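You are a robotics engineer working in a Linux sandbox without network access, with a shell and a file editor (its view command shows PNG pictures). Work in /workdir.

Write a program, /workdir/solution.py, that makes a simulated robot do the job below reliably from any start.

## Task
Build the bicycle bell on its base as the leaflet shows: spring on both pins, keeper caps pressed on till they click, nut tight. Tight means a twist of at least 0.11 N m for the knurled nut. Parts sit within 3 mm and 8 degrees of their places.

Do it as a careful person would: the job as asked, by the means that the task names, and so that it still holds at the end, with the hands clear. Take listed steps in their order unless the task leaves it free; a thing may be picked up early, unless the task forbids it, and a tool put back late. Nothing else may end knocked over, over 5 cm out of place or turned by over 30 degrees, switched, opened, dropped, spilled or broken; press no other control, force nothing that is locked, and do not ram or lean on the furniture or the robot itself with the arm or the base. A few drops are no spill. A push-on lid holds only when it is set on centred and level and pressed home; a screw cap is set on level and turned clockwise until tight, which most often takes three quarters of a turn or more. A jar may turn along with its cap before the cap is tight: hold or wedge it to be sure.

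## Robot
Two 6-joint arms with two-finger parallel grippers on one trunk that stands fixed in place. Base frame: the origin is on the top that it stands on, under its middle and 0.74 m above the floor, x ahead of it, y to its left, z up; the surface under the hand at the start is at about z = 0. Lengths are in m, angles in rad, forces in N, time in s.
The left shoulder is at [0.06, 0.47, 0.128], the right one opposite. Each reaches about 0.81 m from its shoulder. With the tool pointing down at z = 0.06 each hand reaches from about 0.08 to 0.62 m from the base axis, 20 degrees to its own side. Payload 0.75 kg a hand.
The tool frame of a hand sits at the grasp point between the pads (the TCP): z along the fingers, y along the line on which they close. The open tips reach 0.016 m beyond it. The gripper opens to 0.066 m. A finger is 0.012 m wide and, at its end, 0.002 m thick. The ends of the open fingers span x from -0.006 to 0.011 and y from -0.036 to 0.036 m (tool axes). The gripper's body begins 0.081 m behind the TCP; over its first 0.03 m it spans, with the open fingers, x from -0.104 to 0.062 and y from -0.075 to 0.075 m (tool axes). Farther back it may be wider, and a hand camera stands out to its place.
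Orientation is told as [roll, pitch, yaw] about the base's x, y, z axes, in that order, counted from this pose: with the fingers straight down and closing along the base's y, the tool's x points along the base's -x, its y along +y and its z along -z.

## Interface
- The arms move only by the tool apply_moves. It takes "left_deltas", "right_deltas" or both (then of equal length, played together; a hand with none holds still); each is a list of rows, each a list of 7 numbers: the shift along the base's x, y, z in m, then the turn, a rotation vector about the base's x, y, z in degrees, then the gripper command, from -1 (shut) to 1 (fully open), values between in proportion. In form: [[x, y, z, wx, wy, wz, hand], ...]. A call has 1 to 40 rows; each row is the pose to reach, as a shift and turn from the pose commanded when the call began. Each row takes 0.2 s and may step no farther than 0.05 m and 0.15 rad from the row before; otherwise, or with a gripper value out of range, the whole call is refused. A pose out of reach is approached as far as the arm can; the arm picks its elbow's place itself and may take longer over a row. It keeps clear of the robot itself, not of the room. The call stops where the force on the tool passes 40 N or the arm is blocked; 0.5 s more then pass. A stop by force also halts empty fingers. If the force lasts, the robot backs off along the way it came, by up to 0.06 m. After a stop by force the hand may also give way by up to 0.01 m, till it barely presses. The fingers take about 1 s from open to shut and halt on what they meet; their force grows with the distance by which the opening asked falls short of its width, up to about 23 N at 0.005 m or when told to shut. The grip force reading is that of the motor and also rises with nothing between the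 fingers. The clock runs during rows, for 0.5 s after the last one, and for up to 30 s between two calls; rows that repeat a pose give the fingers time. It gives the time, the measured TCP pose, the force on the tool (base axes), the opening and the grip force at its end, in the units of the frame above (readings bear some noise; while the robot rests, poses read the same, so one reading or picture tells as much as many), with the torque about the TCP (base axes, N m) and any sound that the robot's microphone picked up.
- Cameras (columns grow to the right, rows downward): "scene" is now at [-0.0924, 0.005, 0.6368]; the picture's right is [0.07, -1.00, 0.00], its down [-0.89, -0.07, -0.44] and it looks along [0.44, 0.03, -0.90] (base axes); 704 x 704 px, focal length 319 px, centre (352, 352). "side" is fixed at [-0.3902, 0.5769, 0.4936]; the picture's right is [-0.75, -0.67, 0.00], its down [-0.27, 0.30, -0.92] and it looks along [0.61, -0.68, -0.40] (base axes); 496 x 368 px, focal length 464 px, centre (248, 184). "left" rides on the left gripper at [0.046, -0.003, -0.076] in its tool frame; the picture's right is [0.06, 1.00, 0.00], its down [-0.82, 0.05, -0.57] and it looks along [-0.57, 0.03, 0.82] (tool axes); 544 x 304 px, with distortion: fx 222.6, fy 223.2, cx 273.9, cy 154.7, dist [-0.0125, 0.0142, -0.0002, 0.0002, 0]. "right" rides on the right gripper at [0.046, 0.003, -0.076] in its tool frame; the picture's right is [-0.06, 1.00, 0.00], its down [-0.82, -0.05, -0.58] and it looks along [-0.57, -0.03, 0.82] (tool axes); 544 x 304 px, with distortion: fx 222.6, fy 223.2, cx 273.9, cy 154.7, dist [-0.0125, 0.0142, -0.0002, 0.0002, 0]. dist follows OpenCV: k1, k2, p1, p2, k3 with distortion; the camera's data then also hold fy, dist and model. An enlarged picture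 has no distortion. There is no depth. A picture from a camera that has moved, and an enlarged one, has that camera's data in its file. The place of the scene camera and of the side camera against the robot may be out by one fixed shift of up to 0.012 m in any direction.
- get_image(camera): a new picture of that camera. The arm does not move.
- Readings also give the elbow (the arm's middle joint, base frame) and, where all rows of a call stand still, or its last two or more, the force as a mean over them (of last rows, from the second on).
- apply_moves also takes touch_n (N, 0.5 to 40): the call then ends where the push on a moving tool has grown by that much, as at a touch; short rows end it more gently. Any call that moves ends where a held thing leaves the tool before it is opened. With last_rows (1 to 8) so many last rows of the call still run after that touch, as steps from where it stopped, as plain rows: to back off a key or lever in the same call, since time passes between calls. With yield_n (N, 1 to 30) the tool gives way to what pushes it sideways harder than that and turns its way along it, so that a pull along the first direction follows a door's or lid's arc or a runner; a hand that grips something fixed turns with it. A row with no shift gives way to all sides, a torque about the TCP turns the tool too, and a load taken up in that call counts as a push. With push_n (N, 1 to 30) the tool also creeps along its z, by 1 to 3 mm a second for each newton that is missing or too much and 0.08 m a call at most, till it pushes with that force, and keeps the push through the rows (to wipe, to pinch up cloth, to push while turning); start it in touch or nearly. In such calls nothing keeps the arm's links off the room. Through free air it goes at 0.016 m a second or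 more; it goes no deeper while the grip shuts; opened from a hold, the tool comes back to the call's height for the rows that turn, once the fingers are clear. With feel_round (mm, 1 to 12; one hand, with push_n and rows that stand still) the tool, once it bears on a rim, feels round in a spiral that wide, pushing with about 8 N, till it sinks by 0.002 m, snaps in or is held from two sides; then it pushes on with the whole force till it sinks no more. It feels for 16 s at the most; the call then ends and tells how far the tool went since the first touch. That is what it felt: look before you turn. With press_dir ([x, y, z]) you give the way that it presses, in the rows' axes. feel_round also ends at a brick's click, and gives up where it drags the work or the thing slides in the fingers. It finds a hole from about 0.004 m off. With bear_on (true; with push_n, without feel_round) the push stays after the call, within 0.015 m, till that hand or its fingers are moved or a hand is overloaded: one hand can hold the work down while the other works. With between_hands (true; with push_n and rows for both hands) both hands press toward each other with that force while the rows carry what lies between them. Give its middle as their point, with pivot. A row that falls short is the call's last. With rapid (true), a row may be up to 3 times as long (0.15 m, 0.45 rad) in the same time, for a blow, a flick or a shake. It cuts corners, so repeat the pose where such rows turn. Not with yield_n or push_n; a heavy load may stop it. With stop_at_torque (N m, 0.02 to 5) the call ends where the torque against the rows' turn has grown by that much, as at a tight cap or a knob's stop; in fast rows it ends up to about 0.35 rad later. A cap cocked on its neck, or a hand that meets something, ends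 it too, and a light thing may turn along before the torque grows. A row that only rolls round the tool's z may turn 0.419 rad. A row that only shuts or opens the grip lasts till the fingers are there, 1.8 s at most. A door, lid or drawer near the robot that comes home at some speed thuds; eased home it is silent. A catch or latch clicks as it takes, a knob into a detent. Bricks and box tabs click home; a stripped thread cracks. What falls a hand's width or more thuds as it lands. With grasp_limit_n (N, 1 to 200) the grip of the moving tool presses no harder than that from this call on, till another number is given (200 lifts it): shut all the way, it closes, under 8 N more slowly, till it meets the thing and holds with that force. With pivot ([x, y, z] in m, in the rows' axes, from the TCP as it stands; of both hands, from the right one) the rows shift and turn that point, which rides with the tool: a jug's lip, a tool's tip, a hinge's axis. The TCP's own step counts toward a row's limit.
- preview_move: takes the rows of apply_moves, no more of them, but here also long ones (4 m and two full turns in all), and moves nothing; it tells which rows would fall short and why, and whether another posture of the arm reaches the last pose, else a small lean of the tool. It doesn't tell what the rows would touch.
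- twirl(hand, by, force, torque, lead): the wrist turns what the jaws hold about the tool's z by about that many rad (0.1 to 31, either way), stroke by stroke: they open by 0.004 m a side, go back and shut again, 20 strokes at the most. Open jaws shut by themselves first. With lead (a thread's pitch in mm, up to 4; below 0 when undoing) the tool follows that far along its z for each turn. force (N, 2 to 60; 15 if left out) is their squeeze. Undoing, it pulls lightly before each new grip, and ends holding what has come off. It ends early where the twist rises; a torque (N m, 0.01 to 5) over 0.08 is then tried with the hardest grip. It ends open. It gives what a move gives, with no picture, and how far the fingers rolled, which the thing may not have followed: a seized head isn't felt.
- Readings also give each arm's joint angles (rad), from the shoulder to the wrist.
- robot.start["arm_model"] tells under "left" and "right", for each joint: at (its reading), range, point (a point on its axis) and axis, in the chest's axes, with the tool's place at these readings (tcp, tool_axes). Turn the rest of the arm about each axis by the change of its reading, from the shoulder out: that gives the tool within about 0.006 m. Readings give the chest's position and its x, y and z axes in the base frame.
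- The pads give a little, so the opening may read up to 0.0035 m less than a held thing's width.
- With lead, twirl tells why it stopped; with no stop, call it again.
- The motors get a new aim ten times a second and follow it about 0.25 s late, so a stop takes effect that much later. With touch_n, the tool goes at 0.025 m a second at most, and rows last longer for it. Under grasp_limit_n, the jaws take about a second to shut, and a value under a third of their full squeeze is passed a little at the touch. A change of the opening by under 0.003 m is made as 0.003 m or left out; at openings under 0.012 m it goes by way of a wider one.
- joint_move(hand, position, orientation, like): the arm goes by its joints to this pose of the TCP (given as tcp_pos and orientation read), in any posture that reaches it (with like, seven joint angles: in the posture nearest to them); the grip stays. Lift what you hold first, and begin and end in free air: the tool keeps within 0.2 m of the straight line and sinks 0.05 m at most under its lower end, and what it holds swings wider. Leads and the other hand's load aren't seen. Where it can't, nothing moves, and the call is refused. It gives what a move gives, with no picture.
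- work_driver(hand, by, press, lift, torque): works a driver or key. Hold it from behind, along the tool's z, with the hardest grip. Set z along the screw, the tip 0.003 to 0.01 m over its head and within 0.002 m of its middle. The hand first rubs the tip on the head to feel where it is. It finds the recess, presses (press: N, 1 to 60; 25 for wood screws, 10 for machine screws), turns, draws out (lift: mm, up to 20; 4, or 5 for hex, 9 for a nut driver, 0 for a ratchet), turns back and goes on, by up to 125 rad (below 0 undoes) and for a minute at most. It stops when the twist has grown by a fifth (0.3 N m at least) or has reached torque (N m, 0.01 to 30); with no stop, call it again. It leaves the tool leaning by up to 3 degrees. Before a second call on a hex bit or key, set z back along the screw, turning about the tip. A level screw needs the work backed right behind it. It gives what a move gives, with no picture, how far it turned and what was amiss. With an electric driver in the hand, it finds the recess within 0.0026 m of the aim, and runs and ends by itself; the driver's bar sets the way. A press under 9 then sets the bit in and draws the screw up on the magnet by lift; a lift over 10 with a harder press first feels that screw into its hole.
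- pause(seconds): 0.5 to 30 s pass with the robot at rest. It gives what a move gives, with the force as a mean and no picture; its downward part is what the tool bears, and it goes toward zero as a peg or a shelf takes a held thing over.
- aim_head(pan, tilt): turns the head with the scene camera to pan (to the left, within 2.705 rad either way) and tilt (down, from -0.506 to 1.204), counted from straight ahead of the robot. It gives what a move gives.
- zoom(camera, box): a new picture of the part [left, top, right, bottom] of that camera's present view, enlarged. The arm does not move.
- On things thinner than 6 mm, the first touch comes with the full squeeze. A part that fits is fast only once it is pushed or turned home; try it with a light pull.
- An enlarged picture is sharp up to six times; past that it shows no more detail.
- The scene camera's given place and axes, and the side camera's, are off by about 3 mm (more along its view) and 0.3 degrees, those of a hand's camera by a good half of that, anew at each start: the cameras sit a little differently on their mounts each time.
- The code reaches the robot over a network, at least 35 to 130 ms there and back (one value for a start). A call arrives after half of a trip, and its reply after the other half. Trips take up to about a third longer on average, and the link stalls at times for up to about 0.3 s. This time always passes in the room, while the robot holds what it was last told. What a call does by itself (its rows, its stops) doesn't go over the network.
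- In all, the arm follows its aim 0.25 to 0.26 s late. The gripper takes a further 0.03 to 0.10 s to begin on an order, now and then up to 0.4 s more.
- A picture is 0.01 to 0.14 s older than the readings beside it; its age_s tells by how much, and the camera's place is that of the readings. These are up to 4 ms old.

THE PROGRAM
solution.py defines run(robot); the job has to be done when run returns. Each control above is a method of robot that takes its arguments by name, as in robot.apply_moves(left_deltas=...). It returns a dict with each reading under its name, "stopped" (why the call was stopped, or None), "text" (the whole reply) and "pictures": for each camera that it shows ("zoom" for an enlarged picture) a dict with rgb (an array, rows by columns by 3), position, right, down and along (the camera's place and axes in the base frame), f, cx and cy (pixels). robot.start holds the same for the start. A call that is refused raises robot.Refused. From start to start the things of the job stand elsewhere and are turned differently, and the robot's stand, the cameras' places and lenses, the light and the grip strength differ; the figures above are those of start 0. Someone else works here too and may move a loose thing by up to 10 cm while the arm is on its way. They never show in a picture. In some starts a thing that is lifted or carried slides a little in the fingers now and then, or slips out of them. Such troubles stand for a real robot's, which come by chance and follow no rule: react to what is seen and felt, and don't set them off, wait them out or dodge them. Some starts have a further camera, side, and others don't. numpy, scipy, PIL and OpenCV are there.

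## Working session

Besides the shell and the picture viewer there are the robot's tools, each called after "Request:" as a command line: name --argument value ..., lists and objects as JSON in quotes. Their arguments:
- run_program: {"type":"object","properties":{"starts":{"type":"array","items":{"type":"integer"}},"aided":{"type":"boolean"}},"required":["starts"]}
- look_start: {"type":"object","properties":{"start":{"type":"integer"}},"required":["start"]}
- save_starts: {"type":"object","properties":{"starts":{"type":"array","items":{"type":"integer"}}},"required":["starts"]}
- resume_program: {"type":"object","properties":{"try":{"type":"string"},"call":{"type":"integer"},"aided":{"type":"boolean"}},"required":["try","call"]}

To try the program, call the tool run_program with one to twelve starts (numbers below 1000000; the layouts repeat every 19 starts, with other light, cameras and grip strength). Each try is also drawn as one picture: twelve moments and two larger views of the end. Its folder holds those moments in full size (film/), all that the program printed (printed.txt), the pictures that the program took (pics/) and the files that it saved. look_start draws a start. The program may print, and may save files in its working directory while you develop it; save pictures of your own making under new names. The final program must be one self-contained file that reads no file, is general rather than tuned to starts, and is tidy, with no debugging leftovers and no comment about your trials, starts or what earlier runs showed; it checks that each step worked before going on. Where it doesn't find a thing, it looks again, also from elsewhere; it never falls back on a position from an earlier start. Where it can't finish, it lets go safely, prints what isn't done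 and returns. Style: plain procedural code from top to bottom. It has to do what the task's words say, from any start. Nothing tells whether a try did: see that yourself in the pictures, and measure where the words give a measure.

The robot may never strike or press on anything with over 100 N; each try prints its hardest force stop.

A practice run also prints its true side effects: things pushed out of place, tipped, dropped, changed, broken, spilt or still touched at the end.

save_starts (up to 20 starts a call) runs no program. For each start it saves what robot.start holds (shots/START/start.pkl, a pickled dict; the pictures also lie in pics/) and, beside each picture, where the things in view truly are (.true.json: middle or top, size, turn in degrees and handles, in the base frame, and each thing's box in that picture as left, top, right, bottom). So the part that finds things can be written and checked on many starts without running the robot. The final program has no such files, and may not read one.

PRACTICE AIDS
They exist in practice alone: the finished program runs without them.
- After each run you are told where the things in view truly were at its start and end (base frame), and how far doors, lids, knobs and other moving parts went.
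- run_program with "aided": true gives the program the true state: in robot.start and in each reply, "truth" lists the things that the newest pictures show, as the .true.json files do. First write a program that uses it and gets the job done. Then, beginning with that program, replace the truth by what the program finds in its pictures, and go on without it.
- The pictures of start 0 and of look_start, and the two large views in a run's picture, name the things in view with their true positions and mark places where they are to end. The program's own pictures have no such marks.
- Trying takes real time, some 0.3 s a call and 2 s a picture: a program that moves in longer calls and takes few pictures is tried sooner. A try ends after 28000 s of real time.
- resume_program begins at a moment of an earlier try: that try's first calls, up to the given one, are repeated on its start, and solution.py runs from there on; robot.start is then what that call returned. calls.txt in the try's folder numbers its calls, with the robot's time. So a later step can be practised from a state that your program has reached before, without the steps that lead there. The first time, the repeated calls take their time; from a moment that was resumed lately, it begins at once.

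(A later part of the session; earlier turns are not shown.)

View /workdir/pics/m3.png

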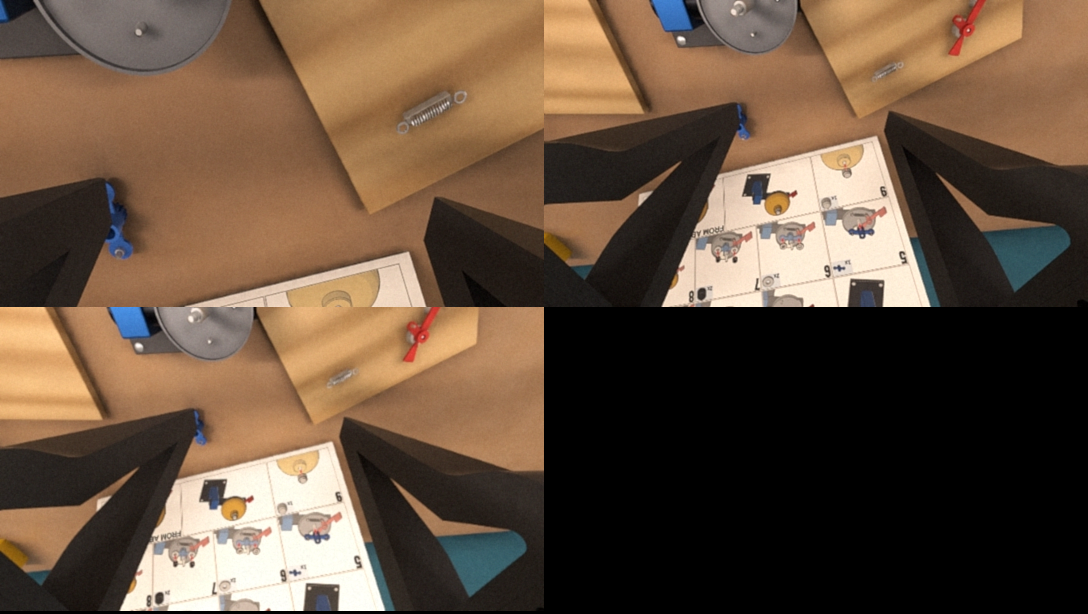

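```bash
cd /workdir; cat > dev/mo.py <<'EOF'
import numpy as np, pickle, time
from scipy.spatial.transform import Rotation as Rot
R0=np.diag([-1.,1,-1])
def rv(v): return Rot.from_rotvec(v).as_matrix()
def lg(R): return Rot.from_matrix(R).as_rotvec()
def Rz(a): return rv([0,0,a])
def Ry(a): return rv([0,a,0])
def Rx(a): return rv([a,0,0])
IDX=[0,1,3,4,5,6]
class Arm:
    def __init__(s,robot,h,model=None):
        s.r=robot; s.h=h; st=robot.start
        m=(model or st['arm_model'])[h]; c=np.array(st['chest position'])
        s.at=np.array(m['at'])[IDX]; s.rng=np.array(m['range'])[IDX]; s.pt=np.array(m['point'])[IDX]+c
        s.ax=np.array(m['axis'])[IDX]; s.ax/=np.linalg.norm(s.ax,axis=1)[:,None]
        s.p0=np.array(m['tcp'])+c; s.Rt=Rot.from_matrix(np.array(m['tool_axes']).T).as_matrix()
        s.upd(st); s.P=s.p.copy(); s.R=s.Rr.copy(); s.g=1.0
    def upd(s,r):
        s.last=r; s.p=np.array(r[s.h+'_tcp_pos']); s.Rr=Rot.from_euler('xyz',r[s.h+'_orientation']).as_matrix()@R0
        s.q=np.array(r[s.h+'_joint angles'])[IDX]; s.f=np.array(r[s.h+'_ft_force']); s.w=r[s.h+'_gripper_width']
    def fk(s,q):
        R=np.eye(3);t=np.zeros(3);A=[];Pp=[]
        for i in range(6):
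            A.append(R@s.ax[i]);Pp.append(R@s.pt[i]+t)
            Ri=rv(s.ax[i]*(q[i]-s.at[i])); t=R@(s.pt[i]-Ri@s.pt[i])+t; R=R@Ri
        p=R@s.p0+t
        J=np.array([np.r_[np.cross(a,p-b),a] for a,b in zip(A,Pp)]).T
        return p,R@s.Rt,J
    def ik(s,p,R,q=None):
        q=(s.q if q is None else q).copy()
        for _ in range(60):
            p1,R1,J=s.fk(q); e=np.r_[p-p1,lg(R@R1.T)]
            if np.abs(e).max()<1e-6: break
            d=np.linalg.solve(J.T@J+1e-5*np.eye(6),J.T@e); q+=d/max(1,np.abs(d).max()/0.3)
        return q,np.abs(e).max()<1e-4 and np.all(q>s.rng[:,0]+.03) and np.all(q<s.rng[:,1]-.03)
    def go(s,p,R=None,g=None,step=0.035,hold=0,**kw):
        R=s.R if R is None else R; g=s.g if g is None else g
        d=np.array(p)-s.P; w=lg(R@s.R.T)
        n=int(max(1,np.ceil(np.linalg.norm(d)/step),np.ceil(np.linalg.norm(w)/0.14)))
        rows=[list(d*k/n)+list(np.degrees(w)*k/n)+[g] for k in range(1,n+1)]
        rows+=[rows[-1]]*hold
        r=s.r.apply_moves(**{s.h+'_deltas':rows},**kw)
        s.P=np.array(p,float);s.R=R;s.g=g;s.upd(r)
        if r['stopped']: print('STOP',r['stopped'])
        return r
def proj(c,X):
    d=np.asarray(X)-c['position']; z=d@c['along']
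    return np.stack([c['cx']+c['f']*(d@c['right'])/z, c['cy']+c.get('fy',c['f'])*(d@c['down'])/z],-1)
EOF
cat > /tmp/t.py <<'EOF'
import sys; sys.path.insert(0,'/workdir/dev')
from mo import *
class R: pass
r=R(); r.start=pickle.load(open('/workdir/shots/15/start.pkl','rb'))
for h in ('left','right'):
    a=Arm(r,h); print(a.fk(a.q)[0],a.p,lg(a.fk(a.q)[1]@a.Rr.T))
    c=r.start['pictures'][h]; print(a.Rr.T@(c['position']-a.p), [(a.Rr.T@c[k]).round(4) for k in ('right','down','along')],c['f'],c['cx'],c['cy'],c['rgb'].shape)
c=r.start['pictures']['scene']
d=c['along']+c['right']*(197+112-352)/c['f']+c['down']*(209+110-352)/c['f']; print(c['position']+d*(0.09-c['position'][2])/d[2])
for i in range(19):
    st=pickle.load(open(f'/workdir/shots/{i}/start.pkl','rb')); r.start=st
    o=[]
    for h in ('left','right'):
        a=Arm(r,h); c=st['pictures'][h]
        o.append(f"{(a.Rr.T@(c['position']-a.p)*1000).round(1)} {(a.Rr.T@c['along']).round(3)} f{c['f']} {c['rgb'].shape[:2]} tcp{a.p.round(2)}")
    print(i,*o)
EOF
python3 /tmp/t.py
```

```text
[0.30749312 0.1773125  0.27060407] [0.3075 0.1768 0.2703] [0.00040287 0.00023111 0.00076144]
[ 0.04623508 -0.00291336 -0.07630754] [array([ 0.0577,  0.9984, -0.0011]), array([-0.8179,  0.0467, -0.5734]), array([-0.5725,  0.034 ,  0.8192])] 222.6 273.9 154.7 (304, 544, 3)
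[ 0.32685811 -0.13712517  0.27052327] [ 0.3268 -0.1372  0.27  ] [ 2.96442465e-03 -1.30644624e-03  6.61878881e-05]
[ 0.04641768  0.00266905 -0.0748108 ] [array([-0.0614,  0.9981, -0.0019]), array([-0.8175, -0.0514, -0.5735]), array([-0.5725, -0.0336,  0.8191])] 222.6 273.9 154.7 (304, 544, 3)
[0.31058292 0.08540771 0.09      ]
0 [ 46.5  -2.7 -76.2] [-0.574  0.034  0.818] f222.6 (304, 544) tcp[0.29 0.21 0.3 ] [ 46.3   2.7 -75.2] [-0.575 -0.035  0.817] f222.6 (304, 544) tcp[ 0.29 -0.03  0.27]
1 [ 46.5  -3.1 -76.1] [-0.572  0.034  0.819] f222.6 (304, 544) tcp[0.32 0.15 0.27] [ 46.6   2.4 -75.3] [-0.573 -0.034  0.819] f222.6 (304, 544) tcp[ 0.28 -0.08  0.27]
2 [ 46.3  -2.8 -76.2] [-0.573  0.034  0.819] f222.6 (304, 544) tcp[0.3  0.2  0.27] [ 46.2   3.2 -75.4] [-0.573 -0.034  0.819] f222.6 (304, 544) tcp[ 0.28 -0.07  0.27]
3 [ 46.5  -3.  -75.7] [-0.573  0.034  0.819] f222.6 (304, 544) tcp[0.4  0.47 0.3 ] [ 46.7   2.6 -74.8] [-0.573 -0.035  0.819] f222.6 (304, 544) tcp[ 0.3  -0.29  0.3 ]
4 [ 46.3  -2.7 -76.2] [-0.574  0.034  0.818] f222.6 (304, 544) tcp[0.4  0.47 0.29] [ 46.    3.  -75.1] [-0.574 -0.034  0.818] f222.6 (304, 544) tcp[ 0.33 -0.31  0.29]
5 [ 46.3  -2.7 -76. ] [-0.573  0.034  0.819] f222.6 (304, 544) tcp[0.28 0.06 0.27] [ 46.4   2.7 -74.8] [-0.573 -0.035  0.819] f222.6 (304, 544) tcp[ 0.29 -0.2   0.27]
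6 [ 46.3  -2.5 -76.3] [-0.574  0.034  0.818] f222.6 (304, 544) tcp[0.33 0.12 0.27] [ 46.5   2.7 -75.5] [-0.574 -0.035  0.818] f222.6 (304, 544) tcp[ 0.34 -0.11  0.27]
7 [ 46.4  -3.1 -76. ] [-0.575  0.034  0.817] f222.6 (304, 544) tcp[0.32 0.14 0.27] [ 46.5   2.7 -75. ] [-0.575 -0.035  0.817] f222.6 (304, 544) tcp[ 0.33 -0.14  0.27]
8 [ 46.5  -2.8 -76.2] [-0.575  0.034  0.817] f222.6 (304, 544) tcp[0.33 0.14 0.27] [ 46.3   2.5 -75.1] [-0.575 -0.034  0.818] f222.6 (304, 544) tcp[ 0.33 -0.13  0.27]
9 [ 46.7  -2.9 -76.1] [-0.574  0.035  0.818] f222.6 (304, 544) tcp[0.28 0.07 0.27] [ 46.4   2.8 -75. ] [-0.575 -0.034  0.817] f222.6 (304, 544) tcp[ 0.33 -0.26  0.27]
10 [ 46.5  -2.8 -76.1] [-0.574  0.034  0.818] f222.6 (304, 544) tcp[0.29 0.03 0.27] [ 46.7   3.  -75.1] [-0.574 -0.035  0.818] f222.6 (304, 544) tcp[ 0.34 -0.25  0.27]
11 [ 46.4  -2.6 -76.4] [-0.575  0.034  0.818] f222.6 (304, 544) tcp[0.33 0.14 0.27] [ 46.7   3.1 -75.2] [-0.574 -0.035  0.818] f222.6 (304, 544) tcp[ 0.33 -0.12  0.27]
12 [ 46.2  -3.  -75.9] [-0.575  0.035  0.818] f222.6 (304, 544) tcp[0.28 0.07 0.27] [ 46.4   2.7 -75.1] [-0.574 -0.035  0.818] f222.6 (304, 544) tcp[ 0.33 -0.25  0.27]
13 [ 46.   -3.1 -76.3] [-0.574  0.035  0.818] f222.6 (304, 544) tcp[0.27 0.11 0.31] [ 45.9   2.8 -75.5] [-0.574 -0.033  0.818] f222.6 (304, 544) tcp[ 0.28 -0.08  0.29]
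14 [ 46.3  -3.1 -76.3] [-0.574  0.034  0.818] f222.6 (304, 544) tcp[0.29 0.04 0.27] [ 46.5   2.9 -74.9] [-0.573 -0.035  0.819] f222.6 (304, 544) tcp[ 0.3  -0.19  0.27]
15 [ 46.2  -2.9 -76.3] [-0.573  0.034  0.819] f222.6 (304, 544) tcp[0.31 0.18 0.27] [ 46.4   2.7 -74.8] [-0.572 -0.034  0.819] f222.6 (304, 544) tcp[ 0.33 -0.14  0.27]
16 [ 46.4  -2.6 -76. ] [-0.576  0.034  0.817] f222.6 (304, 544) tcp[0.29 0.03 0.27] [ 46.2   3.1 -74.6] [-0.575 -0.034  0.818] f222.6 (304, 544) tcp[ 0.32 -0.27  0.29]
17 [ 46.5  -2.5 -76.3] [-0.575  0.035  0.817] f222.6 (304, 544) tcp[0.32 0.16 0.27] [ 46.5   3.  -74.9] [-0.576 -0.034  0.816] f222.6 (304, 544) tcp[ 0.32 -0.14  0.27]
18 [ 46.5  -2.9 -76.2] [-0.575  0.034  0.818] f222.6 (304, 544) tcp[0.33 0.13 0.27] [ 46.7   2.8 -75.4] [-0.574 -0.035  0.818] f222.6 (304, 544) tcp[ 0.31 -0.17  0.27]
```

```bash
cd /workdir; cat >> dev/mo.py <<'EOF'
CAMP={'left':np.array([.0464,-.0028,-.0762]),'right':np.array([.0464,.0028,-.0751])}
def _cr(s):
    a=np.array([-.574,.0343*s,.818]);a/=np.linalg.norm(a); r=np.array([.0595*s,.998,0]); r-=a*(r@a); r/=np.linalg.norm(r)
    return np.array([r,np.cross(a,r),a]).T
CAMR={'left':_cr(1),'right':_cr(-1)}
def zoom_at(robot,h,uv,k):
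    w=544/k;hh=307/k
    x=float(np.clip(uv[0]-w/2,0,544-w));y=float(np.clip(uv[1]-hh/2,0,304-hh))
    return robot.zoom(camera=h,box=[x,y,x+w,y+hh])['pictures']['zoom']
EOF
cat > solution.py <<'EOF'
import sys; sys.path.insert(0,'/workdir/dev')
from mo import *
def run(robot):
    A={h:Arm(robot,h) for h in ('left','right')}
    T={}
    for t in robot.start['truth']: T.setdefault(t['name'],np.array(t['centre']))
    T['base']=np.array([.3106,.0854,.1])
    out=[]
    def view(h,name,yaw,tilt,dist,ks):
        a=A[h]; X=T[name]
        R=Rz(np.radians(yaw))@Ry(np.radians(-tilt))@R0   # tilt>0: fingers point forward
        d=CAMR[h]@np.array([0,-.25,1.]); d/=np.linalg.norm(d)
        p=X-R@(CAMP[h]+d*dist)
        q,ok=a.ik(p,R)
        if not ok: print('no ik',name,yaw,tilt,q.round(2)); return
        up=max(a.P[2],p[2])+0.02
        if np.linalg.norm(a.P[:2]-p[:2])>0.09: up=max(up,.2)
        a.go([*a.P[:2],up]); a.go([*p[:2],up],R); a.go(p,hold=3)
        c=dict(position=a.p+a.Rr@CAMP[h],f=222.6,cx=273.9,cy=154.7,**dict(zip(('right','down','along'),(a.Rr@CAMR[h]).T)))
        for k in ks:
            z=zoom_at(robot,h,proj(c,X),k)
            out.append(dict(name=name,h=h,yaw=yaw,tilt=tilt,k=k,p=a.p,R=a.Rr,q=a.q,pic=z))
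    A['right'].go([.3,-.3,.27])
    for yaw,tilt in [(0,0),(-60,0),(-120,0),(-170,0),(-60,25),(-90,-25),(0,25),(-150,25)]:
        view('left','base',yaw,tilt,.135,[2,3.2])
    for name in ('thumb lever','return spring','step gear','bell rotor'):
        for yaw,tilt in [(0,0),(-60,0),(-120,0),(-50,30),(-100,30),(-50,-25)]:
            view('left',name,yaw,tilt,.125,[2,4])
    A['left'].go([*A['left'].P[:2],.25]);A['left'].go([.3,.35,.27],R0)
    for name in ('striker ring','keeper cap','knurled nut','bell dome'):
        for yaw,tilt in [(30,0),(60,30),(60,-25)]:
            view('right',name,yaw,tilt,.14 if 'dome' in name else .12,[2,3 if 'dome' in name else 5])
    pickle.dump(out,open('views.pkl','wb'))
EOF
```

```text
(no output)
```

Request:
run_program --starts '[15]' --aided true

```text
start 15: the program ran to its end; ended at 214 s after 218 calls; force stops 0; side effects: none; picture: runs/004_start15/film.png
truly, at the start (base frame, m): thumb lever middle [0.382, 0.352, 0.032], turned -90.0 degrees; return spring middle [0.388, 0.255, 0.025], turned -90.0 degrees; step gear middle [0.294, 0.36, 0.027], turned -90.0 degrees; bell rotor middle [0.198, 0.298, 0.013], turned 67.0 degrees; striker ring middle [0.137, -0.14, 0.025], turned -68.0 degrees; striker ring middle [0.158, -0.191, 0.025], turned -68.0 degrees; bell dome middle [0.284, -0.313, 0.018], turned 30.0 degrees; keeper cap middle [0.177, -0.237, 0.024], turned -68.0 degrees; keeper cap middle [0.194, -0.279, 0.024], turned -68.0 degrees; knurled nut middle [0.345, -0.034, 0.007], turned 125.0 degrees; dome board middle [0.215, -0.184, 0.013], turned -68.0 degrees; gear board middle [0.344, 0.305, 0.016], turned -90.0 degrees; leaflet middle [0.61, 0.091, 0.133], turned -100.0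 degrees
truly, at the end (base frame, m): thumb lever middle [0.382, 0.352, 0.032], turned -90.0 degrees; return spring middle [0.388, 0.255, 0.025], turned -90.0 degrees; step gear middle [0.294, 0.36, 0.027], turned -90.0 degrees; bell rotor middle [0.198, 0.298, 0.013], turned 67.0 degrees; striker ring middle [0.137, -0.14, 0.025], turned -68.0 degrees; striker ring middle [0.158, -0.191, 0.025], turned -68.0 degrees; bell dome middle [0.284, -0.313, 0.018], turned 30.0 degrees; keeper cap middle [0.177, -0.237, 0.024], turned -68.0 degrees; keeper cap middle [0.194, -0.279, 0.024], turned -68.0 degrees; knurled nut middle [0.345, -0.034, 0.007], turned 125.0 degrees; dome board middle [0.215, -0.184, 0.013], turned -68.0 degrees; gear board middle [0.344, 0.305, 0.016], turned -90.0 degrees; leaflet middle [0.61, 0.091, 0.133], turned -100.0 degrees
no ik knurled nut 60 -25 [ 1.    1.19  0.27 -0.02  2.12 -0.05]
```

```bash
cd /workdir; cat > dev/mont.py <<'EOF'
import numpy as np, cv2
def mont(ims,cols,fn,scale=1,labels=None):
    ims=[cv2.resize(i,None,fx=scale,fy=scale,interpolation=cv2.INTER_CUBIC if scale>1 else cv2.INTER_AREA) if scale!=1 else i.copy() for i in ims]
    h=max(i.shape[0] for i in ims);w=max(i.shape[1] for i in ims);rows=-(-len(ims)//cols)
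    W=np.zeros((rows*h,cols*w,3),np.uint8)
    for k,i in enumerate(ims):
        i=np.ascontiguousarray(i)
        if labels: cv2.putText(i,str(labels[k]),(3,14),0,.45,(0,255,0),1,cv2.LINE_AA)
        W[k//cols*h:k//cols*h+i.shape[0],k%cols*w:k%cols*w+i.shape[1]]=i
    cv2.imwrite(fn,W[...,::-1])
EOF
python3 -c "
import sys; sys.path.insert(0,'dev')
from mont import *; import pickle
V=pickle.load(open('runs/004_start15/views.pkl','rb'))
for i,v in enumerate(V): v['i']=i
for n,f in [('base','a'),('thumb lever','b')]:
    S=[v for v in V if v['name']==n and v['k']>2]
    mont([v['pic']['rgb'] for v in S],3,f'pics/{f}.png',labels=[(v['i'],v['yaw'],v['tilt']) for v in S])
"
```

```text
(no output)
```

View /workdir/pics/a.png

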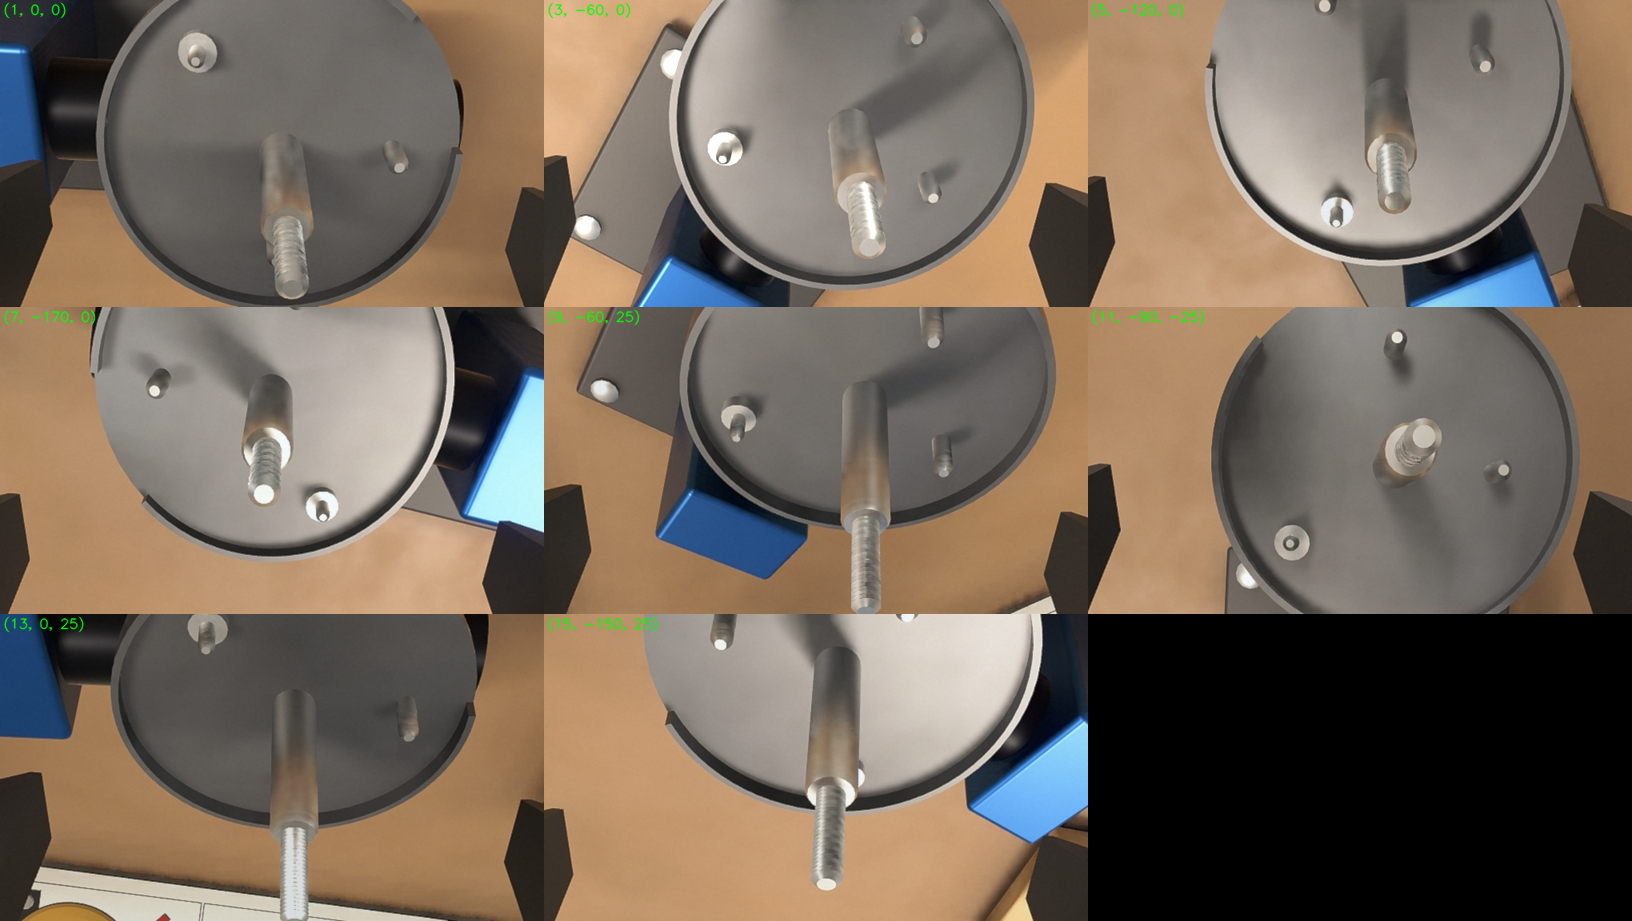

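View /workdir/pics/b.png

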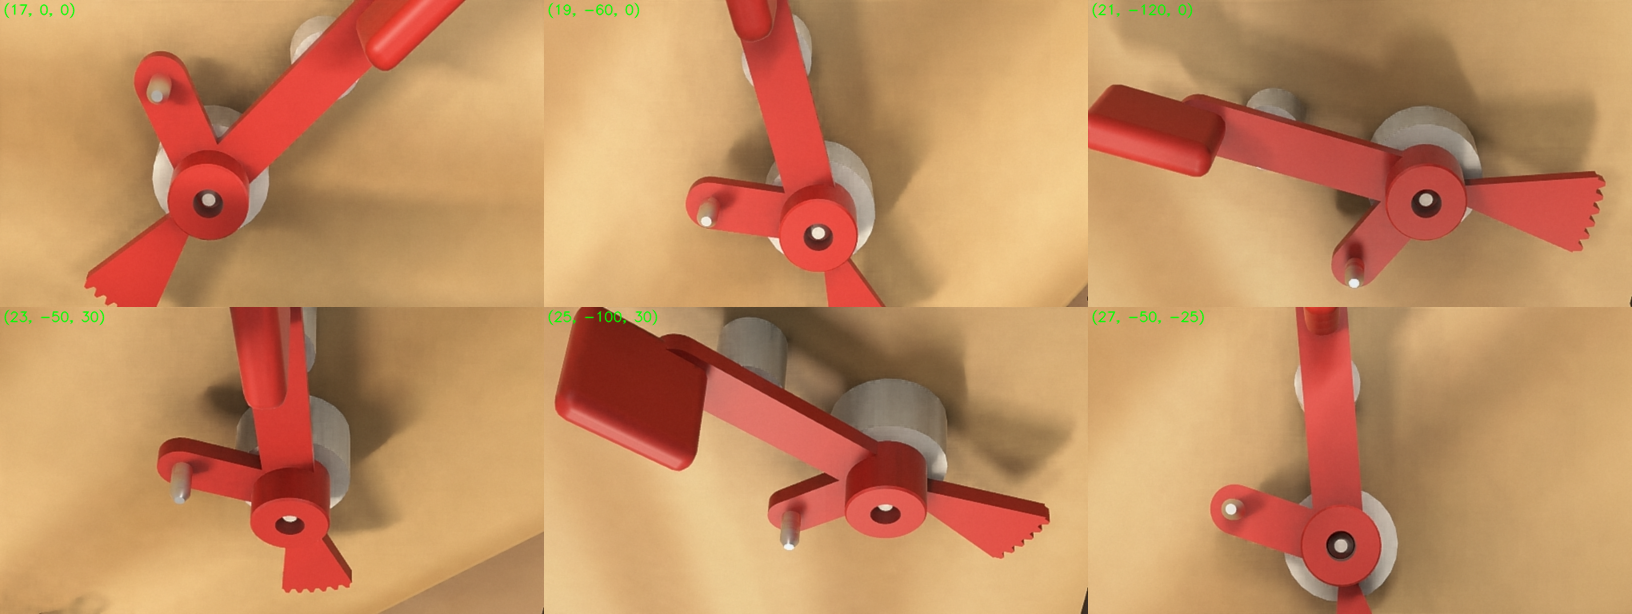

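```bash
cd /workdir; python3 -c "
import sys; sys.path.insert(0,'dev')
from mont import *; import pickle
V=pickle.load(open('runs/004_start15/views.pkl','rb'))
for i,v in enumerate(V): v['i']=i
for n,f in [(('return spring','step gear'),'a'),(('bell rotor','bell dome'),'b'),(('striker ring','keeper cap','knurled nut'),'c')]:
    S=[v for v in V if v['name'] in n and v['k']>2]
    mont([v['pic']['rgb'] for v in S],3,f'pics/{f}.png',labels=[(v['i'],v['yaw'],v['tilt']) for v in S])
"
```

```text
(no output)
```

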